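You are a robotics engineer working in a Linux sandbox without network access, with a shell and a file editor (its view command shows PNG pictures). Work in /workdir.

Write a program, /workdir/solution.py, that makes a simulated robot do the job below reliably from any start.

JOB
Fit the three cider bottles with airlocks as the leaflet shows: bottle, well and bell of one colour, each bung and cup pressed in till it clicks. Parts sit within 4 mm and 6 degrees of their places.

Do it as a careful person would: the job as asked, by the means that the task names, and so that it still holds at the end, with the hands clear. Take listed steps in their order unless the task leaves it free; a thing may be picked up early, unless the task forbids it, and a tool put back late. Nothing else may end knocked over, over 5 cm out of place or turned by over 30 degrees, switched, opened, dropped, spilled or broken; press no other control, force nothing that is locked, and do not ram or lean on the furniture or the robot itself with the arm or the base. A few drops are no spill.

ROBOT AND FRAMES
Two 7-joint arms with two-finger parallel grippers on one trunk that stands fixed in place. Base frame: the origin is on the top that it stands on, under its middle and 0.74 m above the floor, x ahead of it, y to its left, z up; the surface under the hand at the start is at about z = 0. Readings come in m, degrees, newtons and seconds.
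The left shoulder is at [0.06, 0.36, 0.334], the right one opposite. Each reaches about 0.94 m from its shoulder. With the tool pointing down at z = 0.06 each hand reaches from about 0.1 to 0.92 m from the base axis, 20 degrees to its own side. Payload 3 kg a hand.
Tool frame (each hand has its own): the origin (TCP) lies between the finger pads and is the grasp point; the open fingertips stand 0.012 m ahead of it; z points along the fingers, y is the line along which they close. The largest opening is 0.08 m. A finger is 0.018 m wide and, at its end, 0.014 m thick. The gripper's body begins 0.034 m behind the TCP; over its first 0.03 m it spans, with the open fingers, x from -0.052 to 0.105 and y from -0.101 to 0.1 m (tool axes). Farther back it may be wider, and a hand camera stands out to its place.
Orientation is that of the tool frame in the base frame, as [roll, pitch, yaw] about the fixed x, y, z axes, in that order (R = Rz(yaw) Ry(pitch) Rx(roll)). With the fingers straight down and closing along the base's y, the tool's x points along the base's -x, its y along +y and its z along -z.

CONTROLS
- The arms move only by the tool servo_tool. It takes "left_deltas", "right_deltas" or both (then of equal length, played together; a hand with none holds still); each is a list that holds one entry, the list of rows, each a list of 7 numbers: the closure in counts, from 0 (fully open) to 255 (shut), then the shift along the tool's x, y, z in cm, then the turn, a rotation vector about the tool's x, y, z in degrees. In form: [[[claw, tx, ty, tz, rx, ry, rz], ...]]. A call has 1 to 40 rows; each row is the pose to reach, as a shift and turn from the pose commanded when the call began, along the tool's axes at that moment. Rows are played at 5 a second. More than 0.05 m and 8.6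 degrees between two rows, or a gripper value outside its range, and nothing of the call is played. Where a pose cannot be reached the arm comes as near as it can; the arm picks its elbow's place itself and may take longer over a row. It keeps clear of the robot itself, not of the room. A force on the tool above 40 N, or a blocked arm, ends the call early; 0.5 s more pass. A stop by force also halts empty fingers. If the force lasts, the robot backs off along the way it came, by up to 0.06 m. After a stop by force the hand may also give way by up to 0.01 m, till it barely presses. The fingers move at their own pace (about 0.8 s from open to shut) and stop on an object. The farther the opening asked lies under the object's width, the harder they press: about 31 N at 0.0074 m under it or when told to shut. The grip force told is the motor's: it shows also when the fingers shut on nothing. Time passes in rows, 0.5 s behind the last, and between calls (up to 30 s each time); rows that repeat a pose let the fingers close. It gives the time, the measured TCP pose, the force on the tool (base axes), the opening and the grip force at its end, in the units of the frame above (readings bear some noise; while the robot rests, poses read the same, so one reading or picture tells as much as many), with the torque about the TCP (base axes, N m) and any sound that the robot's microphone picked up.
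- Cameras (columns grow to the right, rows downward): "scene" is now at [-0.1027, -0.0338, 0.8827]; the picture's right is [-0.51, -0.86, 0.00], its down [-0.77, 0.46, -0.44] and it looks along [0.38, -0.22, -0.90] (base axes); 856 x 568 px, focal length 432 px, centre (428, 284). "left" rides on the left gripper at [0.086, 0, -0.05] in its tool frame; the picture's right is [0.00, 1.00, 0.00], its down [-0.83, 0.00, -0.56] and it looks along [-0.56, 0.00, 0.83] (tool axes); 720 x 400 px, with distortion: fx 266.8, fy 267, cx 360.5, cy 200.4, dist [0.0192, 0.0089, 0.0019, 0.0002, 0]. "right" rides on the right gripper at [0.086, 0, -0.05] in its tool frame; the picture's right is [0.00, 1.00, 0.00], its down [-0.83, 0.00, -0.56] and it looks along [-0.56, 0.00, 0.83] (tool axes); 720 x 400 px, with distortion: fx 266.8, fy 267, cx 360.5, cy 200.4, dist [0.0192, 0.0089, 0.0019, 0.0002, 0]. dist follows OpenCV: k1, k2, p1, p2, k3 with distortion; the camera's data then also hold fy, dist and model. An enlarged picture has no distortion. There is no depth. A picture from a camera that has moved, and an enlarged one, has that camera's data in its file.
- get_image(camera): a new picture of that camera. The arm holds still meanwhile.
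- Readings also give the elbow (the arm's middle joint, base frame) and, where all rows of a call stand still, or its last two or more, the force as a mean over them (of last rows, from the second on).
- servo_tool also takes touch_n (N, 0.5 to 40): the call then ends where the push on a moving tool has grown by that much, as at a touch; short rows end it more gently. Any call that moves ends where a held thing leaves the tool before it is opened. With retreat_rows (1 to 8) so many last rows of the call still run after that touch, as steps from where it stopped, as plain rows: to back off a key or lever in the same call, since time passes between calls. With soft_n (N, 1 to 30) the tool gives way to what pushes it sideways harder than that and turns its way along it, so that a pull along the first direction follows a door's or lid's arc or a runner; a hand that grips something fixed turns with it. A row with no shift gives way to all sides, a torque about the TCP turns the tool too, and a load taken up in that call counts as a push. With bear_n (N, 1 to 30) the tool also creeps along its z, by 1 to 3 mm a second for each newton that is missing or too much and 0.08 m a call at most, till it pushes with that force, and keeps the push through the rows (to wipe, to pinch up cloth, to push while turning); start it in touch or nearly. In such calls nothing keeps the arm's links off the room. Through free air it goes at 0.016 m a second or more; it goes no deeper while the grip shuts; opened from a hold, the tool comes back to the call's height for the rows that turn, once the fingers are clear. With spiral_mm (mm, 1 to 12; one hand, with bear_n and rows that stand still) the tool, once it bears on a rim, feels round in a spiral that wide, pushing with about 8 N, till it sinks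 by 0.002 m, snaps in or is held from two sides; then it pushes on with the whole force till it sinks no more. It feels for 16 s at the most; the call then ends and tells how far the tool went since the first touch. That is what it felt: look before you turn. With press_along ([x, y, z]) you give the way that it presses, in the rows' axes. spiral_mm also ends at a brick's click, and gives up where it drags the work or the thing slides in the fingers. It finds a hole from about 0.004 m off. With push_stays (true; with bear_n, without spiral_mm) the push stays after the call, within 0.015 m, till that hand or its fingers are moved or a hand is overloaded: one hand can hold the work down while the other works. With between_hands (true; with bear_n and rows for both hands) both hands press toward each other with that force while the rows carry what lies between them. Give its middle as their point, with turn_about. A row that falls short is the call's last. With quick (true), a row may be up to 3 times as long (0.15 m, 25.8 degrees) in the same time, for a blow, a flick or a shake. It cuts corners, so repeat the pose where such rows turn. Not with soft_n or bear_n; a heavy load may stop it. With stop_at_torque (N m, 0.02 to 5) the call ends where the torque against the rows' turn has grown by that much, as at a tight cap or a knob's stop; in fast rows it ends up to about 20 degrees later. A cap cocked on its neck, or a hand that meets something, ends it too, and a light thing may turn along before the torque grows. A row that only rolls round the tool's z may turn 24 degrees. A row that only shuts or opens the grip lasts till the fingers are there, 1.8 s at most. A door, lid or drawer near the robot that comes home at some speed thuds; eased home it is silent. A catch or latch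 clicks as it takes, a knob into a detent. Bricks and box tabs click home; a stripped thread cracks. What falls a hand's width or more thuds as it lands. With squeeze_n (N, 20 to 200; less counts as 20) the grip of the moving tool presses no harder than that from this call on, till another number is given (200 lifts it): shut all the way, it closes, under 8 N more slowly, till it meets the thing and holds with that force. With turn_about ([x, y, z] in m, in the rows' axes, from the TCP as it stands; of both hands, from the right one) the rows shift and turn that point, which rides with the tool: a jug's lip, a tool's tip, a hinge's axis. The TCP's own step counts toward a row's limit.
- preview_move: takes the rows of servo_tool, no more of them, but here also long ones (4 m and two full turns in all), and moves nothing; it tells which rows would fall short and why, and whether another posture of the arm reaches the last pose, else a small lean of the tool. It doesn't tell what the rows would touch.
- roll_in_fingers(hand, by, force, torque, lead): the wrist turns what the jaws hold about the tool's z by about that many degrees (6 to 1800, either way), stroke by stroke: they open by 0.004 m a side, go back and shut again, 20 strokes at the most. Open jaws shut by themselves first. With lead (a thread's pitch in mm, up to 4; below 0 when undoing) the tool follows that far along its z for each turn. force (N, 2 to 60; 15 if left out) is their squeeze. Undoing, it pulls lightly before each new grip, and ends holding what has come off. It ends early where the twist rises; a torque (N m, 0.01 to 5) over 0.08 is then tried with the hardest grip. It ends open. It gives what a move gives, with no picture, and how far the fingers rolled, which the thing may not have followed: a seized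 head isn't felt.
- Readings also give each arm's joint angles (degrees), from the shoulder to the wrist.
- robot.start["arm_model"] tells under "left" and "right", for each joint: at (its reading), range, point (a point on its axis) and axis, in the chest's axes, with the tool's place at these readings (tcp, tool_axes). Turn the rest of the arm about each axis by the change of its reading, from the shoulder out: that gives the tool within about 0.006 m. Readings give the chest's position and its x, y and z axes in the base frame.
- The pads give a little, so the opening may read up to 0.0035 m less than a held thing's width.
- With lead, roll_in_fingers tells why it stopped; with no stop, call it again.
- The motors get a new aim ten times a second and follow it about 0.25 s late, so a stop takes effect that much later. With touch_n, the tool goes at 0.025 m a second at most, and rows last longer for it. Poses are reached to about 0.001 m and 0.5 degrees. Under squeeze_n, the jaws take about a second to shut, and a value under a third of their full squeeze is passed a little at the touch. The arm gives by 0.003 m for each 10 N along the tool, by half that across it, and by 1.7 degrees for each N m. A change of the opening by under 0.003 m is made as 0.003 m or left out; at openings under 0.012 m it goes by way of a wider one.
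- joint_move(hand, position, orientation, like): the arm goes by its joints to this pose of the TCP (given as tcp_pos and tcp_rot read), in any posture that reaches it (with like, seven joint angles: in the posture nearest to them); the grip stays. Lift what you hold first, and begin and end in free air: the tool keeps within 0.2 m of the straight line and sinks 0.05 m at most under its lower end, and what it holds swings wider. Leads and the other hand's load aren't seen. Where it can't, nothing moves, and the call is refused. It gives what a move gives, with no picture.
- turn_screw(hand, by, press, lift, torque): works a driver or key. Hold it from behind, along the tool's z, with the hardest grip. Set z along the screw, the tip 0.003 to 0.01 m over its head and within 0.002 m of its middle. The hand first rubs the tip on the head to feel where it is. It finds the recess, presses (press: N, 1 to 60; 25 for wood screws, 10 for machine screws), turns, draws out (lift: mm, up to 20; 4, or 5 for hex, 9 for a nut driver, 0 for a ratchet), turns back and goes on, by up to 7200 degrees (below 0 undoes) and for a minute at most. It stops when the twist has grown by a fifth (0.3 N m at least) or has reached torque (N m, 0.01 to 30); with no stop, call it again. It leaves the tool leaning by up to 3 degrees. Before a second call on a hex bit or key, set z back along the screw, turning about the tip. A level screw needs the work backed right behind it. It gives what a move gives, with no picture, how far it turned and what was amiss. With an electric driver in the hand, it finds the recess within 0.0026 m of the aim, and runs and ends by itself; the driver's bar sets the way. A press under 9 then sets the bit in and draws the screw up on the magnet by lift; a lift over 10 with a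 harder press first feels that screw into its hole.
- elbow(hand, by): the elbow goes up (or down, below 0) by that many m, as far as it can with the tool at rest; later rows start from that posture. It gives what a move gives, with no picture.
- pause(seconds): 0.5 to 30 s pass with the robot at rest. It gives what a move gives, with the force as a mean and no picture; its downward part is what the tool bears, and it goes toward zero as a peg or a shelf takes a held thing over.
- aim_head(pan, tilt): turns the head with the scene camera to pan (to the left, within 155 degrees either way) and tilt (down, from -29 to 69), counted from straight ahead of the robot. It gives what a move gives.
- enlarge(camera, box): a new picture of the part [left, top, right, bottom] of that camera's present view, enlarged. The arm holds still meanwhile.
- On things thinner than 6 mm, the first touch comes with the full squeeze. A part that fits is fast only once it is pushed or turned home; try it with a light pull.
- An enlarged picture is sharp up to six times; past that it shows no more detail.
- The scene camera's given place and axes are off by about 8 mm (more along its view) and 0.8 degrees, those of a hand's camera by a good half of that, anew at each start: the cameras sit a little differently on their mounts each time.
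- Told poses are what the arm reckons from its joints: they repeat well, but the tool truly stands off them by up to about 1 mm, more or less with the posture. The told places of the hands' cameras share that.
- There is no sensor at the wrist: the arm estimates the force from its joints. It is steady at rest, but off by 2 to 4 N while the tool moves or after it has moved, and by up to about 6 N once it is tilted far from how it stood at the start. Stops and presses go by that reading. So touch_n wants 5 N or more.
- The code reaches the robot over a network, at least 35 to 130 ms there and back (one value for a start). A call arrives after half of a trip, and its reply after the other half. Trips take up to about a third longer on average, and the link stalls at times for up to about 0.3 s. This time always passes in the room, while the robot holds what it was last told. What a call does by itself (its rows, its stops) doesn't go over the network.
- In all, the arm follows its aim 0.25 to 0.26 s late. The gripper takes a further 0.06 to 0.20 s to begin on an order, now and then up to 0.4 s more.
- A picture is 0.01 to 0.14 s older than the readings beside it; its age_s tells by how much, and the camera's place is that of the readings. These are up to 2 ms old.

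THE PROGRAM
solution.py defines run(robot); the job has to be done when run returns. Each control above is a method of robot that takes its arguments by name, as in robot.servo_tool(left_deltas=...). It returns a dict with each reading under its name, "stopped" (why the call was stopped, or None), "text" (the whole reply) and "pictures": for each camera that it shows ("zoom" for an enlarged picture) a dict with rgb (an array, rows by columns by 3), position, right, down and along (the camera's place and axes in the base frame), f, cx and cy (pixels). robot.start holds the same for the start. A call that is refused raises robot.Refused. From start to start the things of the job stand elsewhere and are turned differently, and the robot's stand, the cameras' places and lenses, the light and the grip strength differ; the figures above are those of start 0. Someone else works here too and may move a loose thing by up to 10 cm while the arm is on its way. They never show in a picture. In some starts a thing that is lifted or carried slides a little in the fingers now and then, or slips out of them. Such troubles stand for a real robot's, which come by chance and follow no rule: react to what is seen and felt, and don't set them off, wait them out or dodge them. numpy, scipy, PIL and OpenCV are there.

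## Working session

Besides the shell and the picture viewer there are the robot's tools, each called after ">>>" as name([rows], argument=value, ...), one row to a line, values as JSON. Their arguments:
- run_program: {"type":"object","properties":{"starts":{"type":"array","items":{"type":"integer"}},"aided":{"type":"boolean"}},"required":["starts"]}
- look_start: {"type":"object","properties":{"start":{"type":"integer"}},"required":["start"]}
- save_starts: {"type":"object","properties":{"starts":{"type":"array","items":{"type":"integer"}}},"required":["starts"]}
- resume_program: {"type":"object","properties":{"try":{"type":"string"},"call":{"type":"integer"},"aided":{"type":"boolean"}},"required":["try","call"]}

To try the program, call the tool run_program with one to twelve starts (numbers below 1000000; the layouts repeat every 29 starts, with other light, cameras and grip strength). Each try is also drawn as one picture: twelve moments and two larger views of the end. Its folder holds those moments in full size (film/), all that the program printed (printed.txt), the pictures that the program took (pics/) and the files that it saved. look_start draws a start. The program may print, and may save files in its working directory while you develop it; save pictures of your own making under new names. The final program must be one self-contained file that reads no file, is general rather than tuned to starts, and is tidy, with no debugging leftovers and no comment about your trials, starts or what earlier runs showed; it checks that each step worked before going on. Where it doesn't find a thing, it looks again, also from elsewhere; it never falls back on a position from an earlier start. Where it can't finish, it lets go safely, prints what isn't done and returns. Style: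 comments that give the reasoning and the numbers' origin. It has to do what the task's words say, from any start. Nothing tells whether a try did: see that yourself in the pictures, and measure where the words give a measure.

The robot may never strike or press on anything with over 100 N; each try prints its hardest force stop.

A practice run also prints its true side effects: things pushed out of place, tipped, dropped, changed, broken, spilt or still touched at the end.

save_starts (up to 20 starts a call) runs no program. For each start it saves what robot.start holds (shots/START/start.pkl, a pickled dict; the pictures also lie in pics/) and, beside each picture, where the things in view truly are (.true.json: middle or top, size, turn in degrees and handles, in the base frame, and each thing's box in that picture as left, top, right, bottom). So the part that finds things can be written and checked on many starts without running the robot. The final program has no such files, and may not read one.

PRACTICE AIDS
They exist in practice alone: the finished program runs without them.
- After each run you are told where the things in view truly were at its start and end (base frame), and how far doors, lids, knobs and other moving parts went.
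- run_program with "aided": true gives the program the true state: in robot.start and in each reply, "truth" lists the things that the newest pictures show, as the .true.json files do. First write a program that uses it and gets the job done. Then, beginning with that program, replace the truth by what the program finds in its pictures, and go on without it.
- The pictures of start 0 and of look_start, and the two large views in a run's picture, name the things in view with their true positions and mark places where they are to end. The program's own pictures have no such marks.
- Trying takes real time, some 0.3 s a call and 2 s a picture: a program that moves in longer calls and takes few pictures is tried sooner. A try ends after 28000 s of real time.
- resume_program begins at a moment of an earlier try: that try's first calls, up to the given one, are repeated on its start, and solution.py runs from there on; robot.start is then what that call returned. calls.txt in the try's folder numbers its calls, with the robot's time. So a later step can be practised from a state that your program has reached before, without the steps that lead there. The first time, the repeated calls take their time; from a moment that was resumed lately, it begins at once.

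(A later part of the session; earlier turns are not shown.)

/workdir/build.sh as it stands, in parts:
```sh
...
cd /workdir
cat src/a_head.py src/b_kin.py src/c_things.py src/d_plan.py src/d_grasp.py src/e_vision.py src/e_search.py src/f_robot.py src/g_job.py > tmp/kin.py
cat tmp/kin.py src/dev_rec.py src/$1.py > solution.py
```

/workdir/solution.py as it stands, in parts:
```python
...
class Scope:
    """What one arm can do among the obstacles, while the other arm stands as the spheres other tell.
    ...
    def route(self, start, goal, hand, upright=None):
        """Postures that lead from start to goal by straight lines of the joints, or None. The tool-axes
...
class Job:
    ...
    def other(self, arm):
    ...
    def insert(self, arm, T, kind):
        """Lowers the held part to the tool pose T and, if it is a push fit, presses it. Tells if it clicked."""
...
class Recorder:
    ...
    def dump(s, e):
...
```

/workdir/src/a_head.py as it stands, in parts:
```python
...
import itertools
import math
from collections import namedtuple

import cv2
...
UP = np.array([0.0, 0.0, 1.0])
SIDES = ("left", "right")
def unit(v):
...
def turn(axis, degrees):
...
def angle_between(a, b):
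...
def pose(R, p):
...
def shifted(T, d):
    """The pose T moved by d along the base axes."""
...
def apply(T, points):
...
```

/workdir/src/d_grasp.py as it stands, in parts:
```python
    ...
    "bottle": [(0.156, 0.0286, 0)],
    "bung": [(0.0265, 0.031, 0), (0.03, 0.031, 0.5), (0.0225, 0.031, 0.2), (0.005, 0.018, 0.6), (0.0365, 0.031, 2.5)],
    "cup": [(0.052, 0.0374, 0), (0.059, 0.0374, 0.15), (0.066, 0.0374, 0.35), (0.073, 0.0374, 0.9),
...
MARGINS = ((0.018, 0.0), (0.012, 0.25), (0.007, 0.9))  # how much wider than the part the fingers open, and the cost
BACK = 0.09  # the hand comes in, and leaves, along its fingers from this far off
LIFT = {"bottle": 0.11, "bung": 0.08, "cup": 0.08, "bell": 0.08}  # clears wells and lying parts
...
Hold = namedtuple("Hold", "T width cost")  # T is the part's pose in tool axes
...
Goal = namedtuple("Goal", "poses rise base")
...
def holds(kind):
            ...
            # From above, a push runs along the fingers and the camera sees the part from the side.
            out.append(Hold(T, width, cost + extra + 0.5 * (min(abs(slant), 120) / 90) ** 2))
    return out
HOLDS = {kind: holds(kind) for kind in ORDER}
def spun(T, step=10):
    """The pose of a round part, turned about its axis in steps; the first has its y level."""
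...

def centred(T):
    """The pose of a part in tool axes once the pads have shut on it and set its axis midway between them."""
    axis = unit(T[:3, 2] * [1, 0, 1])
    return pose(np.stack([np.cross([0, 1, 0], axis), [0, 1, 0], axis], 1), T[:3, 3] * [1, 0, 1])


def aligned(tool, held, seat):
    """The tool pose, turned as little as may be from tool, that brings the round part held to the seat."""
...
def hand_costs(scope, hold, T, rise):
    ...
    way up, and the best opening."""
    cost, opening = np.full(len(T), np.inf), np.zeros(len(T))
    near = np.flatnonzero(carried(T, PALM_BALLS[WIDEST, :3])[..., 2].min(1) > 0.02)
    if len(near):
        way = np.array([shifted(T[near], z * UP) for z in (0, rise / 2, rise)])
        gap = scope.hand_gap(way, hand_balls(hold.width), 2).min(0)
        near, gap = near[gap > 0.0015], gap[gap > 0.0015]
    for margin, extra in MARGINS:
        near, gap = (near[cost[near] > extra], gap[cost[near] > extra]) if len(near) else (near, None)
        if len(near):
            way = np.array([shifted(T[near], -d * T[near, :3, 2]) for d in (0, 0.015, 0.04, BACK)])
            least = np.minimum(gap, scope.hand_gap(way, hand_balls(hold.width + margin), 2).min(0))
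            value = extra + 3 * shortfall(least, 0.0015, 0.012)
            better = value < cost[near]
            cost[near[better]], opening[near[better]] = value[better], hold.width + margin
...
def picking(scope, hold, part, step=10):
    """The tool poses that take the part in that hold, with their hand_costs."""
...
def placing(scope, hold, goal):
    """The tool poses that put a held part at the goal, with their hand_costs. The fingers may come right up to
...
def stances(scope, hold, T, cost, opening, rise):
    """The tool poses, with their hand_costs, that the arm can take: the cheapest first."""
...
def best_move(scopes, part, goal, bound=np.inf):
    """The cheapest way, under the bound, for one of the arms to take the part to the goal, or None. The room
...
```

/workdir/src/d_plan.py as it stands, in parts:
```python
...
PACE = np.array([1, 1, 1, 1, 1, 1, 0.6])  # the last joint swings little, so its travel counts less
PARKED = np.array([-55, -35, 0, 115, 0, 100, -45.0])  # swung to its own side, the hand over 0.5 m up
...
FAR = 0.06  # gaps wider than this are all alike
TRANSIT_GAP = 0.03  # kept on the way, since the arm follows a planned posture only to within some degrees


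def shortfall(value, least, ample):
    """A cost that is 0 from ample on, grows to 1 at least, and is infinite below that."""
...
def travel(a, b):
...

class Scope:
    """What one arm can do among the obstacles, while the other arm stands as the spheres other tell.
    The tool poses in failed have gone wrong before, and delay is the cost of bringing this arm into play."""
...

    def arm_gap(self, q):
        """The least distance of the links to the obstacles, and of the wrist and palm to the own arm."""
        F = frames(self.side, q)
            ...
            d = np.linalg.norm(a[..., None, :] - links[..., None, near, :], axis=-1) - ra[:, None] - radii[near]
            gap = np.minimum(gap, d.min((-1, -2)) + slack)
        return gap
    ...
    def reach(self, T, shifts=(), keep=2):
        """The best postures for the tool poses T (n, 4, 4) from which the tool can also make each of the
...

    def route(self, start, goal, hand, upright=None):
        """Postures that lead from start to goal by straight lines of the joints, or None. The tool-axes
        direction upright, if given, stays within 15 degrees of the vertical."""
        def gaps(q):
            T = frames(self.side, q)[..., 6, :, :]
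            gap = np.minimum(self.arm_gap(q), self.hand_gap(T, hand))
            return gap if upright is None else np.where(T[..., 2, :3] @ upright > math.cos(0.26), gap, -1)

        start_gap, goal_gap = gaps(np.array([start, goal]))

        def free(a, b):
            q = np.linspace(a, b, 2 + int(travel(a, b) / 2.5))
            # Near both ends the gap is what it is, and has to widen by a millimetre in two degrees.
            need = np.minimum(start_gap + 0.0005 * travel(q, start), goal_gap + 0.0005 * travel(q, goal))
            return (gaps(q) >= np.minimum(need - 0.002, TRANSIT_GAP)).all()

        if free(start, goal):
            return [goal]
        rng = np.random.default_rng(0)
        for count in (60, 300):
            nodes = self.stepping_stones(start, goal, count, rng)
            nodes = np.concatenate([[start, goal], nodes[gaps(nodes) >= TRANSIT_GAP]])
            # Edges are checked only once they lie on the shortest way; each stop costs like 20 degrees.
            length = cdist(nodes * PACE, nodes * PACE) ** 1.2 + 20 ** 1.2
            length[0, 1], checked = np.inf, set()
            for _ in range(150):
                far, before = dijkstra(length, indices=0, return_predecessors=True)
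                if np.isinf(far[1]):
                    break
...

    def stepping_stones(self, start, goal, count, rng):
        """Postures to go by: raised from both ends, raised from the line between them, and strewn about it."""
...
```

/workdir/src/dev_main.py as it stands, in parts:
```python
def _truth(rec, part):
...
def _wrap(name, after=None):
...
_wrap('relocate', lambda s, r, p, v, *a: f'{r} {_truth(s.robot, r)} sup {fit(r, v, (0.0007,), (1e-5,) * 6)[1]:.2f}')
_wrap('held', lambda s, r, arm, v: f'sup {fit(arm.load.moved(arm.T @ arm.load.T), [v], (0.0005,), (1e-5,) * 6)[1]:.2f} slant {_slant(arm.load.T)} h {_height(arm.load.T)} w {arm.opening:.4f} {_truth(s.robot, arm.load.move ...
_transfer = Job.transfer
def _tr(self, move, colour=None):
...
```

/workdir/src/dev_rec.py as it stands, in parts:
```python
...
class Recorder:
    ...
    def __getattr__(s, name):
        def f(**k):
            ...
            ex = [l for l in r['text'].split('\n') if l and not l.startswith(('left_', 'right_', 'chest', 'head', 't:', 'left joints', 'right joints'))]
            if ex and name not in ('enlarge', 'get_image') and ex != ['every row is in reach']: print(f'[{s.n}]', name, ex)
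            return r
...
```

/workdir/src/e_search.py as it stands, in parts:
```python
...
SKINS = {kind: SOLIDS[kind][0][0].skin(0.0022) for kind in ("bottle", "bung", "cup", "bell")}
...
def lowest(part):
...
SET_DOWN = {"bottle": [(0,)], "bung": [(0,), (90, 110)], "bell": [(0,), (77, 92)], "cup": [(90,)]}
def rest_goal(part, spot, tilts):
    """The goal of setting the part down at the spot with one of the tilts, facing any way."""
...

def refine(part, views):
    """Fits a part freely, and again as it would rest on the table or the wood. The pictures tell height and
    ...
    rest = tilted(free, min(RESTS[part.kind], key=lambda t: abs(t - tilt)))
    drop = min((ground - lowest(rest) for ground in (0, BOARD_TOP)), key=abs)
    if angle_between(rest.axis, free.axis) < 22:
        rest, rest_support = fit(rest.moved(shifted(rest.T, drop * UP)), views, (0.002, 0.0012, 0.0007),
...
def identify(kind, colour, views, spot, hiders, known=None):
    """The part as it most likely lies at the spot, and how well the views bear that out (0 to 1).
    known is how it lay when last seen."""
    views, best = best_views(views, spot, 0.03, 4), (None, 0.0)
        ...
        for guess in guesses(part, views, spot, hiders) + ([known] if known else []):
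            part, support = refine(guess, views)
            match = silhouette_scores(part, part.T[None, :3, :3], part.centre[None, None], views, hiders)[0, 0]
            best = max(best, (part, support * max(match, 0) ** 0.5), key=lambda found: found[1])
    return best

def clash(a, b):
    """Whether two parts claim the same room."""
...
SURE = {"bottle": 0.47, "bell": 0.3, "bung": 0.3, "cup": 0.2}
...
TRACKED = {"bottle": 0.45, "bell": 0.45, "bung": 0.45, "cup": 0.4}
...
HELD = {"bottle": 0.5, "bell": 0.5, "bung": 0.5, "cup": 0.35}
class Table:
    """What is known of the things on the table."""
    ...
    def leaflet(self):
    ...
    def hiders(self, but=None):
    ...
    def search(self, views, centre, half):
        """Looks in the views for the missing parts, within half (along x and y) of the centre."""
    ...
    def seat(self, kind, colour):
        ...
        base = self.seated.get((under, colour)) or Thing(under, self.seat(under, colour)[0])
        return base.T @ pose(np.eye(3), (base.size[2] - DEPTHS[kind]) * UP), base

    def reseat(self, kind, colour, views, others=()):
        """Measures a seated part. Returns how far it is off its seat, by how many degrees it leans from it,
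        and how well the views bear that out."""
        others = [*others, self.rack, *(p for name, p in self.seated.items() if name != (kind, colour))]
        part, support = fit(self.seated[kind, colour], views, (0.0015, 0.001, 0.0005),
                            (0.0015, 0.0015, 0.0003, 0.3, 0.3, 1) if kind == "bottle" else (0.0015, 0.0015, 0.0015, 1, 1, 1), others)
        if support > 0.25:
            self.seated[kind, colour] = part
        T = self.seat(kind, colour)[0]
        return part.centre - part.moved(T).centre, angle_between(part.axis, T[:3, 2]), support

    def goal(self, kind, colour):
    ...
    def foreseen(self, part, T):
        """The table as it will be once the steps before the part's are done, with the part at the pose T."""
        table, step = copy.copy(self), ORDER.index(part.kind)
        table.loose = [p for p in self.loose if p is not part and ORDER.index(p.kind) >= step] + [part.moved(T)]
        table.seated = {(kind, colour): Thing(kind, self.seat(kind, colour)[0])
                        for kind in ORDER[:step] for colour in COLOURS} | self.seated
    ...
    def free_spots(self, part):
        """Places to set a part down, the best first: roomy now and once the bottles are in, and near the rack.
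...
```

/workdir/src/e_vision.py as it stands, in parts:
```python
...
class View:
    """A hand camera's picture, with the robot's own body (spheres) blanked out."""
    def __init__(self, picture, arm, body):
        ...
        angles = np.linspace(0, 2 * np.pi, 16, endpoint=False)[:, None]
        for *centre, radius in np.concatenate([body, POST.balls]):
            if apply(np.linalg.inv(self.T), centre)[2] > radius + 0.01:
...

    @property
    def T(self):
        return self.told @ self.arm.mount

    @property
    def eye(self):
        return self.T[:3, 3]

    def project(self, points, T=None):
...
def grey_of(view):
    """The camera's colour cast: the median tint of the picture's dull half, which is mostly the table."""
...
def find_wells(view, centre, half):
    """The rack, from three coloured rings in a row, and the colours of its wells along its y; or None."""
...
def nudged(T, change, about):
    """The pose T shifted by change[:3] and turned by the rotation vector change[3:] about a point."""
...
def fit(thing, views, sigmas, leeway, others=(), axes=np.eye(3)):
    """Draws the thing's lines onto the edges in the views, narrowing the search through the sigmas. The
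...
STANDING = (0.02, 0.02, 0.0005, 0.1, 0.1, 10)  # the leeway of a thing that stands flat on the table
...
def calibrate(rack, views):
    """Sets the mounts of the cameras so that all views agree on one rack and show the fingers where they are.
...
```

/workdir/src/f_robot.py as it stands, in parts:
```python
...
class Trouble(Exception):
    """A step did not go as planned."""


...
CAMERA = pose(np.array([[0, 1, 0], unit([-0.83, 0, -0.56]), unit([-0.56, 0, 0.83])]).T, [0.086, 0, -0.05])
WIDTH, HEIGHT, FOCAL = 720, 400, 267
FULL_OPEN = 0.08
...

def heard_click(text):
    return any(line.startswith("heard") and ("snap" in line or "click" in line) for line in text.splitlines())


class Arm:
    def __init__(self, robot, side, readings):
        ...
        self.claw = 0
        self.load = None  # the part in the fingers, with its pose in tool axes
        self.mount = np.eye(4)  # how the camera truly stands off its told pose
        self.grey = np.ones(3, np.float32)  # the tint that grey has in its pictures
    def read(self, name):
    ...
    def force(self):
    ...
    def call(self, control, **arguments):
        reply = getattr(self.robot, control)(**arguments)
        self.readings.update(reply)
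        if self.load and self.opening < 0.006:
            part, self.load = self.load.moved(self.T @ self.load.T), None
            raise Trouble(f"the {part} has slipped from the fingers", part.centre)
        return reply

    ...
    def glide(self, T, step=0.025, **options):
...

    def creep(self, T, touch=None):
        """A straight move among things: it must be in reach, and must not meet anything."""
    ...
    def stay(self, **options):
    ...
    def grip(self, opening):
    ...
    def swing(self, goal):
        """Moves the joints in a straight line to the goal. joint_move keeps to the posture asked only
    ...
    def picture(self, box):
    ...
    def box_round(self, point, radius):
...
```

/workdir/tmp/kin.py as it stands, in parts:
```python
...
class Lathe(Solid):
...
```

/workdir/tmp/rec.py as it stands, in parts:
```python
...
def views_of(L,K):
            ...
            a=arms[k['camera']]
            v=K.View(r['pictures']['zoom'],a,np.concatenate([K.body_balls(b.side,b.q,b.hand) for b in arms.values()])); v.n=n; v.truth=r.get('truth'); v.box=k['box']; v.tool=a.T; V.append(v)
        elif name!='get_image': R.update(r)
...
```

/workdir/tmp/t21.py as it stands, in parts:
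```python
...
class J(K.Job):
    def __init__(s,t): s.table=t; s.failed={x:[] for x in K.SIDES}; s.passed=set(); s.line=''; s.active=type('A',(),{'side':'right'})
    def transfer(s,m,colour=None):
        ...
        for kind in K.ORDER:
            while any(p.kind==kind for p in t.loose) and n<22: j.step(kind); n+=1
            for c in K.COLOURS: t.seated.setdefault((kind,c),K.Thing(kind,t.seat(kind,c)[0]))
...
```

View /workdir/tmp/m.jpg

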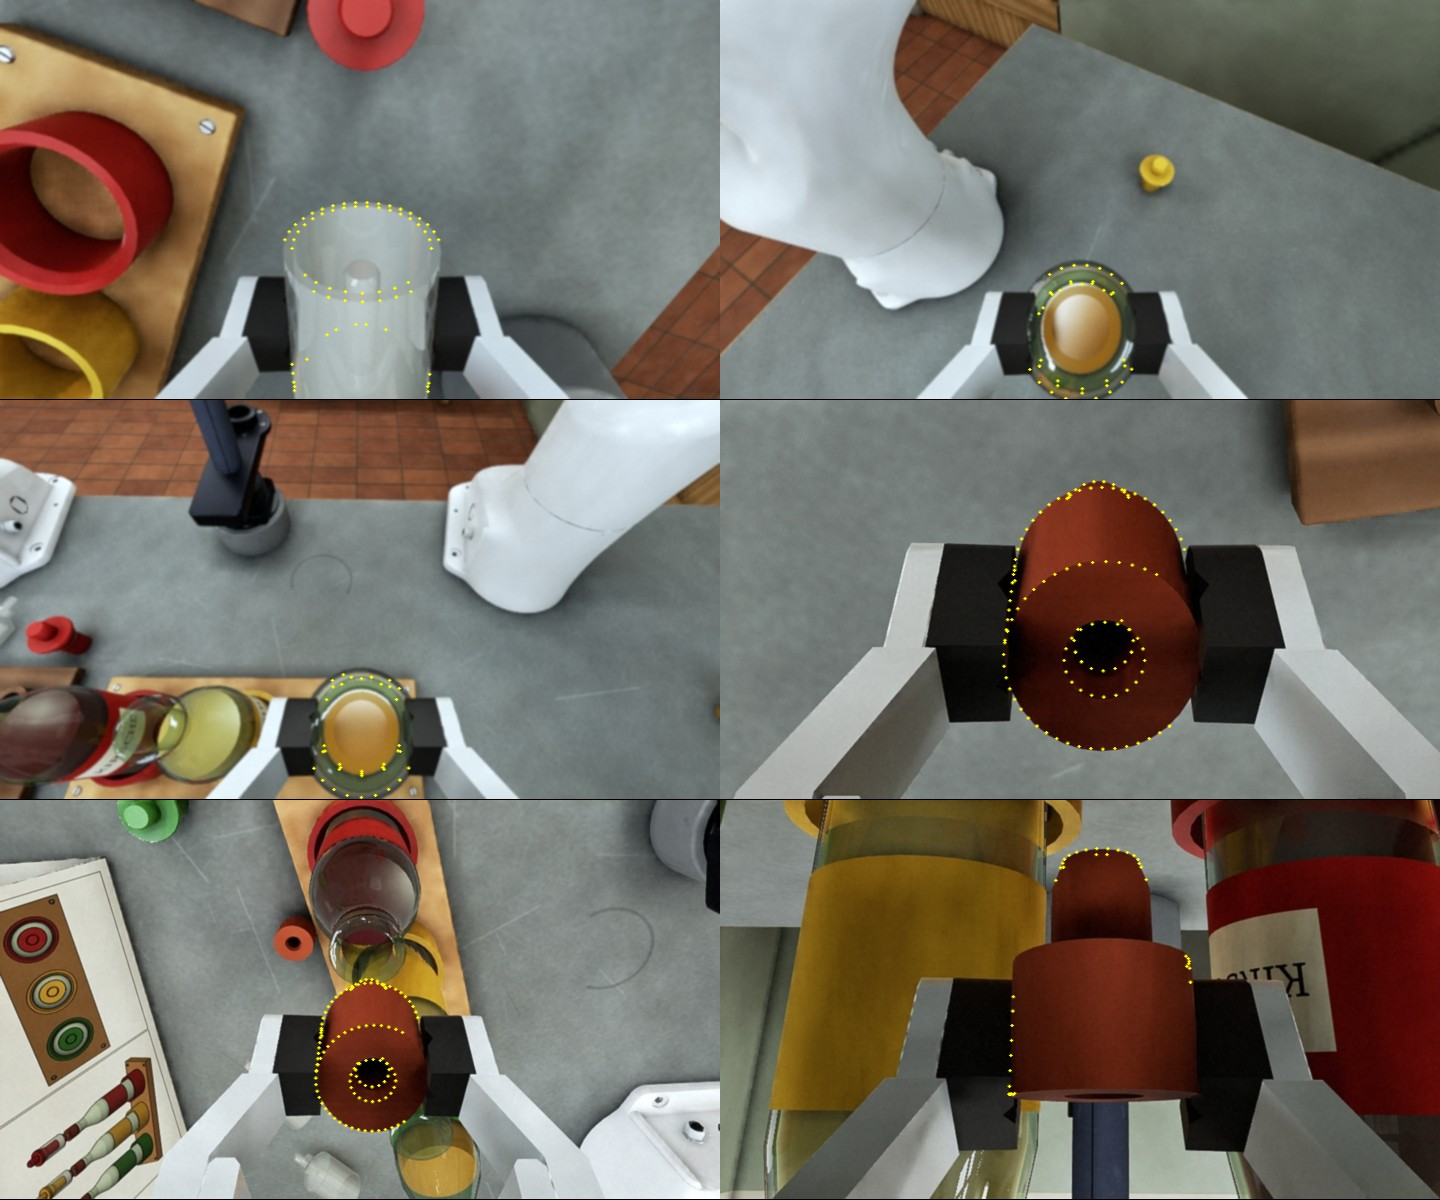

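```bash
cd /workdir && cat > tmp/t26.py <<'EOF'
# collect route queries from a run (own solution.py) into tmp/routes_RUN.pkl
import sys,pickle,time; sys.path.insert(0,'/workdir/tmp')
import replay, rec, numpy as np
run=replay.full(sys.argv[1]); K=replay.module(run+'/solution.py'); L=rec.load(run)
R=replay.Rep(L); route=K.Scope.route; Q=[]
def spy(s,start,goal,hand,upright=None):
    t=time.time(); r=route(s,start,goal,hand,upright)
    Q.append((s.side,[(o.kind,o.T) for o in s.obstacles],s.other.balls,start,goal,hand,upright,r,time.time()-t,R.n)); return r
K.Scope.route=spy; K.print=lambda *a,**k:None
try: K.Job(R).run()
except (replay.End,K.Trouble) as e: print(e)
pickle.dump(Q,open(f'/workdir/tmp/routes_{sys.argv[1]}.pkl','wb'))
for q in Q:
    if q[7] is None or q[8]>1: print(q[9],q[0],np.round(q[3]),np.round(q[4]),q[7] and len(q[7]),round(q[8],1))
EOF
export OMP_NUM_THREADS=1 OPENBLAS_NUM_THREADS=1
(python tmp/t26.py 020_start146 > tmp/o1.txt 2>&1 &) ; python tmp/t26.py 020_start147; python tmp/t26.py 019_start146; cat tmp/o1.txt
```

```text
no way is found for the left arm
93 left [ 21. -16.  57. 166.  14.  54. -50.] [ -28.   24.   -5.  122.   -1.   48. -191.] None 1.3
('the yellow bell is no longer where it was', array([ 0.2655, -0.0607,  0.0432]))
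95 left [-13. -10.  48. 126.  36.  81.  34.] [  59.   23.   18.  123.   -6.   50. -167.] None 2.0
the bung does not find its hole
237 left [-27. -24.  14. 140.   6.  95. -20.] [ -12.  -11.   13.  148.    2.   87. -182.] None 2.1
```

```bash
cd /workdir && cat > tmp/t27.py <<'EOF'
import sys,pickle,glob,time; sys.path.insert(0,'/workdir/tmp')
import kin as K, numpy as np
np.set_printoptions(precision=0,suppress=True,linewidth=200)
for f in sorted(glob.glob('/workdir/tmp/routes_*.pkl')):
    for side,obs,other,a,b,hand,up,r,t,n in pickle.load(open(f,'rb')):
        if r is not None: continue
        S=K.Scope(side,[K.Thing(k,T) for k,T in obs],K.Balls(other))
        q=np.linspace(a,b,14); T=K.frames(side,q)[:,6]
        print(f[-16:],n,'\n arm',S.arm_gap(q)*1000,'\n hand',S.hand_gap(T,hand)*1000)
        for e in (a,b):
            q=K.slide(side,e[None],np.array([[0,0,.24]]))[:,0]; T=K.frames(side,q)[:,6]; print('  up',T[0,:3,3]*1000,S.arm_gap(np.nan_to_num(q))*1000,S.hand_gap(np.nan_to_num(T),hand)*1000,K.posture_cost(q)*10)
        t=time.time(); print(S.route(a,b,hand,up),time.time()-t)
EOF
python tmp/t27.py 2>&1 | grep -v Warn
```

```text
019_start146.pkl 95 
 arm [60. 60. 60. 60. 60. 60. 60. 60. 48. 37. 30. 29. 32. 22.] 
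 hand [60. 60. 60. 60. 60. 60. 60. 60. 60. 60. 60. 60. 41. 42.]
  up [361.  10. 363.] [60. 60. 60. 60. 60. 60. 60. 60.] [60. 60. 60. 60. 60. 60. 60. 60.] [2. 2. 2. 2. 2. 3. 3. 3.]
  up [ 166. -141.  138.] [28. 32. 39. 43. 43. 43. 44. 44.] [48. 45. 41. 36. 29. 24. 26. 35.] [4. 4. 3. 3. 3. 3. 3. 3.]
None 1.897000789642334
020_start146.pkl 237 
 arm [60. 60. 60. 60. 60. 54. 44. 36. 31. 29. 30. 35. 43. 52.] 
 hand [60. 60. 60. 60. 60. 60. 60. 60. 60. 60. 60. 60. 49. 46.]
  up [350. 412. 364.] [60. 60. 60. 60. 60. 60. 60. 60.] [60. 60. 60. 60. 60. 60. 60. 60.] [1. 1. 1. 1. 1. 1. 2. 2.]
  up [318. 358. 252.] [52. 53. 53. 53. 54. 54. 54. 54.] [60. 60. 60. 60. 60. 60. 60. 60.] [2. 3. 3. 3. 3. 3. 3. 3.]
None 1.357081651687622
020_start147.pkl 93 
 arm [60. 60. 60. 53. 45. 38. 32. 29. 29. 31. 27. 22. 51. 38.] 
 hand [ 38.  51.  45.  44.  45.  52.  56.  40.  -0. -33. -58. -15. -11.  29.]
  up [131. 136. 149.] [60. 60. 60. 60. 60. 60. 60. 60.] [60. 60. 60. 60. 60. 60. 60. 60.] [6. 4. 2. 1. 1. 2. 2. 2.]
  up [495. 645. 126.] [39. 39. 39. 39. 39. 39. 39. 39.] [29. 29. 29. 29. 29. 29. 29. 29.] [3. 3. 3. 3. 3. 3. 3. 3.]
None 1.319150686264038
```

```bash
cd /workdir && ls -l --time-style=full-iso runs/020_start146/pics/0{00,11}_*.json runs/020_start146/{log.pkl,film.png,solution.py} runs/020_start147/{log.pkl,film.png,solution.py} runs/020_start147/pics/011*.json | awk '{print $7,$9}'; python - <<'EOF'
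import sys; sys.path.insert(0,'/workdir/tmp')
import rec,numpy as np,json,glob
L=rec.load('/workdir/runs/020_start146',rgb=False)
for n in list(range(165,172))+list(range(312,323)):
    nm,k,r=L[n]; s='left' if n<200 else 'right'
    if nm=='servo_tool': print(n,np.round(k[s+'_deltas'][0][-1],2).tolist(),k.get('touch_n'),r[s+'_tcp_pos'],r[s+'_contact_force'],r[s+'_gripper_width'])
for d in sorted(glob.glob('/workdir/shots/*'),key=lambda d:int(d.split('/')[-1]))[:29]:
    T={}
    for f in glob.glob(d+'/**/*.true.json',recursive=True):
        j=json.load(open(f)); j=j if isinstance(j,list) else j.get('things',j)
        for t in j: T[t['name'],tuple(t.get('centre',t.get('middle',[0,0,0])))]=t
    print(d.split('/')[-1],len(T),[(t['name'].split()[-1],k[1],t['tilt']) for k,t in T.items() if ('bung' in k[0] or 'bell' in k[0] or 'cup' in k[0]) and abs(k[1][0]-.27)<.035 and t['foot_top_z'][0]>.01 and min(abs(k[1][1]-y) for y in np.arange(-.5,.5,.05))<.03])
EOF
```

```text
00:00:00.000000000 runs/020_start146/film.png
22:00:53.638986565 runs/020_start146/log.pkl
00:00:00.000000000 runs/020_start146/pics/000_left.json
00:00:00.000000000 runs/020_start146/pics/000_right.json
00:00:00.000000000 runs/020_start146/pics/000_scene.json
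21:52:58.507074440 runs/020_start146/solution.py
00:00:00.000000000 runs/020_start147/film.png
21:55:02.718969788 runs/020_start147/log.pkl
21:52:57.385570899 runs/020_start147/solution.py
165 [255.0, -0.06, -0.02, 1.85, 0.02, 0.23, -0.0] None [0.2696, 0.0496, 0.2132] [-2.3, -0.7, -7.0] 0.0289
168 [255.0, -0.05, -0.03, 0.87, -0.04, 0.05, -0.0] 8 [0.2688, 0.0491, 0.2041] [-1.2, -0.1, -6.4] 0.0289
169 [255.0, 0.03, 0.03, 2.96, -0.04, -0.05, 0.0] 8 [0.2688, 0.0494, 0.1755] [1.6, -1.1, -3.8] 0.0289
170 [99, 0, 0, 0, 0, 0, 0] None [0.2689, 0.0491, 0.1745] [0.7, 0.0, -1.3] 0.0489
171 [99.0, 0.0, 0.0, -9.0, 0.0, -0.0, -0.0] None [0.269, 0.0488, 0.2652] [0.1, -0.5, -1.0] 0.0489
312 [255.0, -0.42, -0.01, 1.76, -0.18, 0.46, -0.04] None [0.2688, -0.0526, 0.2276] [1.2, -0.1, -1.0] 0.0246
315 [255.0, -0.18, -0.07, 0.82, 0.26, -0.26, 0.06] 8 [0.27, -0.0522, 0.2201] [1.3, -0.2, -2.2] 0.0279
316 [255.0, -0.38, 0.04, 1.95, -0.22, -0.05, -0.03] 8 [0.2693, -0.0528, 0.209] [0.4, 0.9, -3.3] 0.0303
317 [255.0, -0.21, -0.01, 0.95, -0.22, 0.05, -0.03] None [0.2698, -0.0518, 0.2041] [0.6, 3.0, 9.3] 0.0303
318 [255.0, -0.03, 0.01, 0.7, 0.06, 0.24, 0.07] None [0.27, -0.0521, 0.1999] [0.5, 2.7, 14.1] 0.0303
319 [255.0, -0.01, 0.04, 0.48, -0.04, 0.44, 0.07] None [0.2699, -0.0515, 0.1988] [-1.0, 2.6, 23.3] 0.0303
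320 [255.0, 0.01, 0.0, -0.03, 0.0, 0.0, 0.0] None [0.27, -0.0515, 0.1988] [-1.1, 2.6, 23.2] 0.0303
321 [113, 0, 0, 0, 0, 0, 0] None [0.2703, -0.0514, 0.1988] [-0.3, -1.1, -0.2] 0.0443
322 [113.0, -0.0, -0.0, -9.0, -0.0, 0.0, 0.0] None [0.2746, -0.034, 0.2755] [-1.2, 0.4, -2.1] 0.0443
0 12 [('bell', (0.275, -0.404, 0.044), 0)]
1 13 [('bell', (0.265, -0.06, 0.044), 0)]
2 13 []
3 14 []
4 14 []
5 12 [('bell', (0.294, -0.513, 0.043), 0), ('bung', (0.257, -0.245, 0.032), 0)]
6 13 [('cup', (0.272, -0.425, 0.034), 90)]
7 13 [('bell', (0.294, -0.048, 0.044), 0)]
8 13 [('cup', (0.258, -0.462, 0.034), 90)]
9 14 [('bung', (0.268, 0.068, 0.032), 0)]
10 13 [('bell', (0.25, -0.149, 0.044), 0)]
11 14 [('bell', (0.282, -0.496, 0.043), 0)]
12 13 [('cup', (0.301, -0.303, 0.034), 90)]
13 13 []
14 12 [('bell', (0.243, -0.199, 0.044), 0)]
15 14 [('bung', (0.276, 0.048, 0.032), 0)]
16 14 []
17 13 [('cup', (0.272, -0.102, 0.034), 90)]
18 14 [('cup', (0.286, -0.104, 0.035), 90)]
19 14 [('bell', (0.285, 0.099, 0.044), 0), ('bung', (0.288, -0.132, 0.031), 0)]
20 14 []
21 14 [('bung', (0.251, -0.279, 0.031), 0)]
22 14 [('bell', (0.272, -0.349, 0.043), 0)]
23 13 [('bell', (0.264, -0.121, 0.043), 0)]
24 13 [('cup', (0.243, -0.351, 0.034), 90)]
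25 14 [('cup', (0.284, -0.146, 0.034), 90)]
26 14 []
27 13 [('bell', (0.302, -0.447, 0.043), 0)]
28 14 [('cup', (0.278, 0.002, 0.034), 90)]ls: cannot access 'runs/020_start146/pics/011_*.json': No such file or directory
ls: cannot access 'runs/020_start147/pics/011*.json': No such file or directory
```

```bash
cd /workdir && cp src/g_job.py tmp/g_job_v1.py && python - <<'EOF'
def sub(fn, *pairs):
    s=open(fn).read()
    for a,b in pairs:
        assert a in s, (fn,a)
        s=s.replace(a,b)
    open(fn,'w').write(s)

# ---- planner
s=open('src/d_plan.py').read()
old=s[s.index('    def route(self'):s.index('    def stepping_stones')]
new='''    def route(self, start, goal, hand, upright=None):
        """Postures that lead from start to goal by straight lines of the joints, or None. The tool-axes
        direction upright, if given, stays within 15 degrees of the vertical."""
        def gaps(q):
            T = frames(self.side, q)[..., 6, :, :]
            gap = np.minimum(self.arm_gap(q, 3), self.hand_gap(T, hand))
            return gap if upright is None else np.where(T[..., 2, :3] @ upright > math.cos(0.26), gap, -1)

        def clear(q):
            # Near both ends the gap is what it is, and has to widen from there.
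            near = np.minimum(start_gap + widening * travel(q, start), goal_gap + widening * travel(q, goal))
            return gaps(q) >= np.minimum(near - 0.002, transit)

        def free(a, b):
            return clear(np.linspace(a, b, 2 + int(travel(a, b) / 2.5))).all()

        start_gap, goal_gap = gaps(np.array([start, goal]))
        rng = np.random.default_rng(0)
        for count, transit, widening in ATTEMPTS:
            if free(start, goal):
                return [goal]
            nodes = self.stepping_stones(start, goal, count, rng)
            way = shortest_way(np.concatenate([[start, goal], nodes[clear(nodes)]]), free)
            if way:
                return way
        return None

'''
s=s.replace(old,new)
s=s.replace('''class Scope:
''','''def shortest_way(nodes, free):
    """The postures that lead from the first of the nodes to the second, or None. An edge is checked only
    once it lies on the shortest way; each stop costs like 20 degrees."""
    length = cdist(nodes * PACE, nodes * PACE) ** 1.2 + 20 ** 1.2
    length[0, 1], checked = np.inf, set()
    for _ in range(200):
        far, before = dijkstra(length, indices=0, return_predecessors=True)
        if np.isinf(far[1]):
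            break
        way = [1]
        while way[0]:
            way.insert(0, before[way[0]])
        for i, j in zip(way, way[1:]):
            if (i, j) not in checked and not free(nodes[i], nodes[j]):
                length[i, j] = length[j, i] = np.inf
                break
            checked.add((i, j))
        else:
            return list(nodes[way[1:]])
    return None


class Scope:
''')
s=s.replace('''TRANSIT_GAP = 0.03  # kept on the way, since the arm follows a planned posture only to within some degrees
''','''# Tries at a route: how many postures to sample, the gap kept on the way (the arm follows a planned posture
# only to within some degrees), and by how much a narrower gap at an end has to widen with each degree.
ATTEMPTS = ((60, 0.03, 0.0005), (300, 0.03, 0.0005), (300, 0.02, 0.0002))
''')
s=s.replace('''    def arm_gap(self, q):
        """The least distance of the links to the obstacles, and of the wrist and palm to the own arm."""''','''    def arm_gap(self, q, trust=1.0):
        """The least distance of the links to the obstacles, and of the wrist and palm to the own arm. The
        robot guards against the latter itself, so that distance may be counted trust times."""''')
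s=s.replace("gap = np.minimum(gap, d.min((-1, -2)) + slack)","gap = np.minimum(gap, trust * (d.min((-1, -2)) + slack))")
open('src/d_plan.py','w').write(s.rstrip()+'\n\n\n')

sub('src/d_grasp.py',
('(0.0365, 0.031, 2.5)','(0.037, 0.031, 2.5)'),
('''def centred(T):
    """The pose of a part in tool axes once the pads have shut on it and set its axis midway between them."""
    axis = unit(T[:3, 2] * [1, 0, 1])
    return pose(np.stack([np.cross([0, 1, 0], axis), [0, 1, 0], axis], 1), T[:3, 3] * [1, 0, 1])
''','''def in_hand(axis, foot):
    """The pose of a round part in tool axes, turned about its own axis so that its y is nearest the tool's."""
    x = unit(np.cross([0, 1, 0], axis))
    return pose(np.stack([x, np.cross(unit(axis), x), unit(axis)], 1), foot)
'''),
('''    for margin, extra in MARGINS:
        near, gap = (near[cost[near] > extra], gap[cost[near] > extra]) if len(near) else (near, None)
        if len(near):
            way = np.array([shifted(T[near], -d * T[near, :3, 2]) for d in (0, 0.015, 0.04, BACK)])
            least = np.minimum(gap, scope.hand_gap(way, hand_balls(hold.width + margin), 2).min(0))
            value = extra + 3 * shortfall(least, 0.0015, 0.012)
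''','''    for margin, extra in MARGINS:
        near = np.flatnonzero((shut > 0.0015) & (cost > extra))
        if len(near):
            way = np.array([shifted(T[near], -d * T[near, :3, 2]) for d in (0, 0.015, 0.04, BACK)])
            least = np.minimum(shut[near], scope.hand_gap(way, hand_balls(hold.width + margin), 2).min(0))
            value = extra + 3 * shortfall(least, 0.0015, 0.012)
'''),
('''    cost, opening = np.full(len(T), np.inf), np.zeros(len(T))
''','''    cost, opening, shut = np.full(len(T), np.inf), np.zeros(len(T)), np.zeros(len(T))
'''),
('''        gap = scope.hand_gap(way, hand_balls(hold.width), 2).min(0)
        near, gap = near[gap > 0.0015], gap[gap > 0.0015]
''','''        shut[near] = scope.hand_gap(way, hand_balls(hold.width), 2).min(0)
'''),
('''            out.append(Hold(T, width, cost + extra + 0.5 * (min(abs(slant), 120) / 90) ** 2))''',
 '''            awkward = (2.0 if kind in ("bottle", "bung") else 0.5) * (min(abs(slant), 120) / 90) ** 2
            out.append(Hold(T, width, cost + extra + min(awkward, 1.2)))'''))

sub('src/e_vision.py',('np.concatenate([body, POST.balls])','body'))
sub('tmp/rec.py',('for b in arms.values()]))','for b in arms.values()]+[K.POST.balls]))'))

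sub('src/e_search.py',
('def refine(part, views):','def refine(part, views, things):'),
('''    drop = min((ground - lowest(rest) for ground in (0, BOARD_TOP)), key=abs)
''','''    under = [thing.kind for thing in things if thing.distance(rest.centre[None] * [1, 1, 0] + 0.007 * UP)[0] < 0]
    drop = (RACK_TOP if "rack" in under else BOARD_TOP if "board" in under else 0) - lowest(rest)
'''),
('''    if angle_between(rest.axis, free.axis) < 22:''','''    if angle_between(rest.axis, free.axis) < 22 and abs(drop) < 0.012:'''),
('''            part, support = refine(guess, views)
''','''            part, support = refine(guess, views, hiders)
'''),
('''            best = max(best, (part, support * max(match, 0) ** 0.5), key=lambda found: found[1])
''','''            score = support * max(match, 0) ** 0.5 * (1.15 if guess is known else 1)
            best = max(best, (part, score), key=lambda found: found[1])
'''),
('''    known is how it lay when last seen."""''','''    known is how it lay when last seen, which gets the benefit of the doubt."""'''),
('''    def reseat(self, kind, colour, views, others=()):
        """Measures a seated part. Returns how far it is off its seat, by how many degrees it leans from it,
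        and how well the views bear that out."""
        others = [*others, self.rack, *(p for name, p in self.seated.items() if name != (kind, colour))]
        part, support = fit(self.seated[kind, colour], views, (0.0015, 0.001, 0.0005),
                            (0.0015, 0.0015, 0.0003, 0.3, 0.3, 1) if kind == "bottle" else (0.0015, 0.0015, 0.0015, 1, 1, 1), others)
        if support > 0.25:
            self.seated[kind, colour] = part
        T = self.seat(kind, colour)[0]
        return part.centre - part.moved(T).centre, angle_between(part.axis, T[:3, 2]), support
''','''    def measure(self, kind, colour, views, held=None, proud=0.0):
        """Fits a part that is taken to sit on its seat, or that much proud of it; the other seated parts and a
        held one may hide some of it. A bottle has 2 mm of play in its well, but stands flat there."""
        others = [self.rack] + [p for name, p in self.seated.items() if name != (kind, colour)] + [held] * bool(held)
        part = self.seated[kind, colour]
        leeway = (0.0015, 0.0015, 0.0003, 0.2, 0.2, 1) if kind == "bottle" else (0.0012, 0.0012, 0.001, 0.7, 0.7, 1)
        part = part.moved(pose(np.eye(3), [*part.T[:2, 3], self.seat(kind, colour)[0][2, 3] + proud]))
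        return fit(part, views, (0.0015, 0.001, 0.0005), leeway, others)

    def vacant(self, kind):
        """The wells at which a part of that kind is still to be fitted."""
        return [colour for colour in COLOURS if (kind, colour) not in self.seated]

    def room(self, part, colour):
        """How far the part lies from where the bottle of that colour is to stand."""
        return Thing("bottle", self.seat("bottle", colour)[0]).distance(apply(part.T, SKINS[part.kind])).min()

    def without(self, parts):
        table = copy.copy(self)
        table.loose = [part for part in self.loose if part not in parts]
        return table
'''),
('''        return base.T @ pose(np.eye(3), (base.size[2] - DEPTHS[kind]) * UP), base
''','''        # What is home stands upright, at a height that follows from the sizes.
        height = self.seat(under, colour)[0][2, 3] + base.size[2] - DEPTHS[kind]
        return pose(np.eye(3), [*apply(base.T, base.size[2] * UP)[:2], height]), base
'''),
('''        table, step = copy.copy(self), ORDER.index(part.kind)
        table.loose = [p for p in self.loose if p is not part and ORDER.index(p.kind) >= step] + [part.moved(T)]
''','''        step = ORDER.index(part.kind)
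        table = self.without([p for p in self.loose if p is part or ORDER.index(p.kind) < step])
        table.loose.append(part.moved(T))
'''))

sub('src/f_robot.py',
('''    """A step did not go as planned."""
''','''    """A step did not go as planned; near is where a part that it lost was last."""

    def __init__(self, text, near=None):
        super().__init__(text)
        self.near = near
'''),
('''def heard_click(text):
    return any(line.startswith("heard") and ("snap" in line or "click" in line) for line in text.splitlines())


''',''),
('''        self.load = None  # the part in the fingers, with its pose in tool axes
''','''        self.hold = None  # how the fingers took their part
        self.load = None  # that part, with its pose in tool axes as last measured
        self.clicks = 0  # heard so far
'''),
('''    @property
    def hand(self):
''','''    @property
    def carried(self):
        """The held part, with its pose in the base frame."""
        return self.load.moved(self.T @ self.load.T)

    @property
    def hand(self):
'''),
('''        self.readings.update(reply)
        if self.load and self.opening < 0.006:
            part, self.load = self.load.moved(self.T @ self.load.T), None
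''','''        self.readings.update(reply)
        self.clicks += bool(re.search("^heard.*(snap|click)", reply["text"], re.MULTILINE))
        if self.load and self.opening < 0.006:
            part, self.load = self.carried, None
'''),
('''    def creep(self, T, touch=None):''','''    def rise(self, height, step=0.015, **options):
        return self.glide(shifted(self.T, height * UP), step, **options)

    def press(self, force, floor):
        """Pushes straight down, step by step, till a click is heard, the push has grown to that force or the
        TCP is at the height floor; then takes the push off. The arm gives by 0.15 mm a newton or more, so a
        step of that size cannot overshoot."""
        top, rest, clicks, sent = self.T[2, 3], self.force[2], self.clicks, 0.0
        while self.clicks == clicks and self.force[2] - rest < force and self.T[2, 3] > floor and sent < 0.03:
            step = np.clip((force + 1 - self.force[2] + rest) * 0.00015, 0.001, 0.003)
            sent += step
            if self.rise(-step)["stopped"]:
                return
        self.rise(sent - (top - self.T[2, 3]))

    def creep(self, T, touch=None):'''))
sub('src/a_head.py',('import math\n','import math\nimport re\n'))
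EOF
cat > src/g_job.py <<'EOF'
# ---------------------------------------------------------------- the job
# Where things may stand while they are not yet seen: bottles anywhere, the leaflet at the far side.
SOLIDS["unseen"] = [at(Prism([(0, 0), (800, 0), (800, 270), (500, 270), (420, 170), (0, 170)], 2400))]
UNSEEN = Thing("unseen", np.eye(4))
WHOLE = (0, 0, WIDTH, HEIGHT)
TOUCH = 8  # N: clear of the 2 to 6 N by which the arm's estimate is off
PRESS = 30  # N: more than the 25 N that a push fit may need, less than the 40 N at which the robot stops
PUSH_FITS = ("bung", "cup")
AWKWARD = 7.0  # a move that costs more than this is made in two, by way of a free spot, if that can be done
# How a part may have shifted in the fingers: along the tool's x and z (m), and about its y (degrees).
SLIPS = ([(0.006 * math.cos(a), 0.006 * math.sin(a), 0) for a in np.arange(8) * math.pi / 4]
         + [(0.012, 0, 0), (-0.012, 0, 0), (0, 0.012, 0)] + [(0, 0, a) for a in (-40, -25, -12, 12, 25, 40)])


class Job:
    def __init__(self, robot):
        readings = dict(robot.start)
        self.robot, self.table = robot, None
        self.arms = {side: Arm(robot, side, readings) for side in SIDES}
        self.active = self.arms["left"]
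        self.failed = {side: [] for side in SIDES}  # tool poses that have gone wrong
        self.passed = []  # places of parts near the rack that may stay there while the bottles go in

    # ------------------------------------------------------------ moving about
    def other(self, arm):
        return self.arms[SIDES[1 - SIDES.index(arm.side)]]

    def scope(self, arm):
        other, table = self.other(arm), self.table
        things = table.fixed + table.parts if table else list(FEET.values())
        if not table or any(kind == "bottle" for kind, _ in table.missing()) and not arm.load:
            things = things + [UNSEEN]
        return Scope(arm.side, things, Balls(body_balls(other.side, other.q, other.hand)), self.failed[arm.side])

    def scopes(self, table):
        """For planning: each arm's scope with the other one parked."""
        return [Scope(side, table.fixed + table.parts, Balls(body_balls(other, PARKED, hand_balls(FULL_OPEN))),
                      self.failed[side], 0.3 * (side != self.active.side)) for side, other in (SIDES, SIDES[::-1])]

    def go(self, arm, *goals):
        """Takes the arm round the obstacles to the first of the postures to which there is a way, with a
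        bottle kept upright. Returns that posture's number."""
        upright = arm.load.axis if arm.load and arm.load.kind == "bottle" else None
        for number, goal in enumerate(goals):
            route = self.scope(arm).route(arm.q, goal, arm.hand, upright)
            if route:
                for posture in route:
                    arm.swing(posture)
                return number
        raise Trouble(f"no way is found for the {arm.side} arm")

    def park(self, arm):
        if travel(arm.q, PARKED) > 15:
            self.go(arm, PARKED)

    def use(self, arm):
        """Parks the other arm, so that this one has the table to itself."""
        self.park(self.other(arm))
        self.active = arm

    # ------------------------------------------------------------ looking
    def look(self, arm, box=WHOLE, depth=np.inf):
        """A view with the robot's own body blanked out, as far as that lies within depth of the camera."""
        body = np.concatenate([POST.balls] + [body_balls(a.side, a.q, hand_balls(a.opening))
                                              for a in self.arms.values()])
        near = np.linalg.norm(body[:, :3] - (arm.T @ CAMERA)[:3, 3], axis=1) - body[:, 3] < depth
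        return View(arm.picture(box), arm, body[near])

    def look_at(self, arm, point, radius):
        return self.look(arm, arm.box_round(point, radius), np.linalg.norm(point - (arm.T @ CAMERA)[:3, 3]) + radius)

    def aim_camera(self, arm, eye, target, roll=0, spread=30):
        """Brings the arm's camera to the eye, turned within spread of the roll. Tells whether it could."""
        self.use(arm)
        rolls, scope = roll + np.arange(-spread, spread + 1, 15), self.scope(arm)
        T = looking(eye, target, rolls)
        index, cost, (q,) = scope.reach(T)
        cost = cost + abs(rolls[index] - roll) / spread + travel(q, arm.q) / 150
        cost = cost + shortfall(scope.hand_gap(T, arm.hand)[index], 0.02, 0.04)
        if np.isfinite(cost).any():
            self.go(arm, *q[np.argsort(cost)[:min(3, np.isfinite(cost).sum())]])
        return np.isfinite(cost).any()

    def overlook(self, target, eye):
        """Views of the stretch of table round the target, by whichever arm can bring its camera to the eye."""
        for arm in sorted(self.arms.values(), key=lambda a: abs(BASE[a.side][1] - eye[1]) - 0.3 * (a is self.active)):
            if self.aim_camera(arm, eye, target, spread=90):
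                return [self.look(arm), self.look_at(arm, target, 0.12)]
        return []

    def survey(self):
        """Finds the rack, sets both cameras by it, and finds everything else."""
        left, right = self.arms.values()
        found = None
        for y in (0.05, 0.3, -0.2):
            if not found and self.aim_camera(left, [0.3, y, 0.58], [0.28, y, 0]):
                views = [self.look(left)]
                left.grey = right.grey = grey_of(views[0])
                found = find_wells(views[0], [0.3, y], (0.25, 0.6))
        if not found:
            raise Trouble("the rack is not to be seen")
        rack, colours = found
        middle = rack.centre
        # From 0.58 m up, two stands for each arm cover the table. Two more, turned a quarter either way above
        # the rack, tell a camera's shift on its mount from its turn.
        for arm, way in ((left, 1), (right, -1)):
            first = len(views)
            for x, y in ((0.24, middle[1] + 0.38 * way), (0.36, middle[1] + 0.13 * way)):
                if self.aim_camera(arm, [x, y, 0.58], [0.28, y, 0]):
                    views += [self.look(arm, box) for box in (WHOLE, (180, 0, 540, 200), (180, 100, 540, 300))]
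                    arm.grey = grey_of(views[first])
            for roll in (-75, 75):
                if self.aim_camera(arm, middle + turn(UP, -roll) @ [0.06, 0, 0.34], middle, roll, 45):
                    views.append(self.look_at(arm, middle, 0.17))
        rack = calibrate(rack, views)
        self.table = Table(rack, colours, *(self.spot_flat(find, rack, views) for find in (find_leaflet, find_board)))
        self.table.search(views, [0.3, middle[1]], (0.32, 0.64))

    def spot_flat(self, find, rack, views):
        """The leaflet or the board. While it is not found, views from other stands are added."""
        for stand in (None, (0.2, 0.0), (0.4, -0.3), (0.4, 0.3)):
            if stand:
                x, y = stand[0], rack.centre[1] + stand[1]
                views += self.overlook(np.array([0.37, y, 0]), np.array([x, y, 0.6]))
            thing, support = find([view for view in views if view.wide], rack)
            if support > 0.42:
                return fit(thing, views, (0.0012, 0.0007), STANDING)[0]
        raise Trouble("the leaflet or the board is not to be seen")

    def hunt(self, near, twist):
        """Looks for missing parts until they are found: near the given place first, then along the foot of the
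        leaflet, which hides pale cups from the survey, then over the whole table. Each place is seen from
        two sides, which the twist (degrees) turns from one hunt to the next."""
        table = self.table
        places = [] if near is None else [near * [1, 1, 0]]
        places += [apply(table.leaflet.T, [-0.12, y, 0]) for y in (0.1, -0.1)]
        places += [np.array([x, table.rack.centre[1] + y, 0]) for y in (-0.2, -0.5, 0.1, 0.4) for x in (0.4, 0.17)]
        for place in places:
            views = []
            for offset in ([0.05, 0.07, 0.42], [0.02, -0.07, 0.46]):
                if table.missing():
                    views += self.overlook(place, place + turn(UP, twist) @ offset)
                    table.search(views, place, (0.2, 0.3))

    def relocate(self, part, views, afresh=False):
        """Finds the part anew in close views, and puts what lies right beside it in its true place. It is
        enough that its lines are still where they were; afresh, other ways to lie are weighed even so."""
        table = self.table
        table.loose.remove(part)
        found, support = refine(part, views, table.fixed)
        if afresh or support < TRACKED[part.kind]:
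            other, score = identify(part.kind, part.colour, views, part.centre, table.hiders(), found)
            if score > SURE[part.kind] and not any(clash(other, p) for p in table.parts):
                found = other
            elif support < TRACKED[part.kind]:
                raise Trouble(f"the {part} is no longer where it was", part.centre)
        for things, play in ((table.loose, 4), (table.fixed, 0.5)):
            for k, thing in enumerate(things):
                if thing.kind not in ("rack", "foot") and thing.distance(found.centre[None])[0] < 0.06:
                    seen, support = fit(thing, views, (0.0015, 0.0007), (0.002, 0.002, 0.0002, 0.1, 0.1, play), [found])
                    things[k] = seen if support > 0.4 else thing
        table.loose.append(found)
        return found

    def held(self, arm, view):
        """Measures how the part sits in the fingers, which squash it to their opening. It is taken to be
        about as it was grasped, unless the view bears out a slip clearly better."""
        to_base = arm.T @ np.diag([1, min((arm.opening + 0.001) / arm.hold.width, 1), 1, 1])
        fits = []
        for x, z, degrees in [(0, 0, 0)] + SLIPS:
            guess = arm.load.moved(to_base @ nudged(arm.hold.T, np.array([x, 0, z, 0, math.radians(degrees), 0]), PAD * UP))
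            fits.append(fit(guess, [view], (0.002, 0.001, 0.0005), (0.0012, 0.0004, 0.0012, 0.7, 3, 0.7),
                            axes=arm.T[:3, :3]))
        best = max(fits, key=lambda found: found[1])
        slipped = best[1] > max(fits[0][1] + 0.08, HELD[arm.load.kind])
        T = np.linalg.inv(to_base) @ (best if slipped else fits[0])[0].T
        arm.load = arm.load.moved(in_hand(T[:3, 2], T[:3, 3]))
        if slipped:
            arm.hold = arm.hold._replace(T=arm.load.T)
        return fits[0][1], best[1]

    def look_in_hand(self, arm, beyond=0.0):
        """Measures the held part in a view that reaches that far beyond its foot, and returns the view."""
        part = arm.carried
        view = self.look_at(arm, part.centre - part.axis * beyond / 2, (part.size[2] + beyond) / 2 + 0.015)
        self.held(arm, view)
        return view

    # ------------------------------------------------------------ picking up
    def pick(self, arm, part, stance):
        """Closes in on the part, looking at it from three distances, since it may be moved meanwhile."""
        self.use(arm)
        arm.grip(stance.opening)
        self.go(arm, stance.back)
        T, views, entry = stance.T, [], arm.T
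        try:
            for back, radius in ((BACK, 0.08), (0.035, 0.05), (0.0, 0.045)):
                if views:
                    arm.creep(shifted(T, -back * T[:3, 2]), TOUCH if back == 0 else None)
                views = views[-1:] + [self.look_at(arm, part.centre, radius + part.size[2] / 4)]
                before, part = part, self.relocate(part, views[-1:], afresh=len(views) == 1)
                if len(views) > 1 and np.linalg.norm(part.centre - before.centre) < 0.006:
                    part = self.relocate(part, views)
                T, opening = self.reaim(arm, part, stance.hold, T, 0.004 if back == 0 else 0.02)
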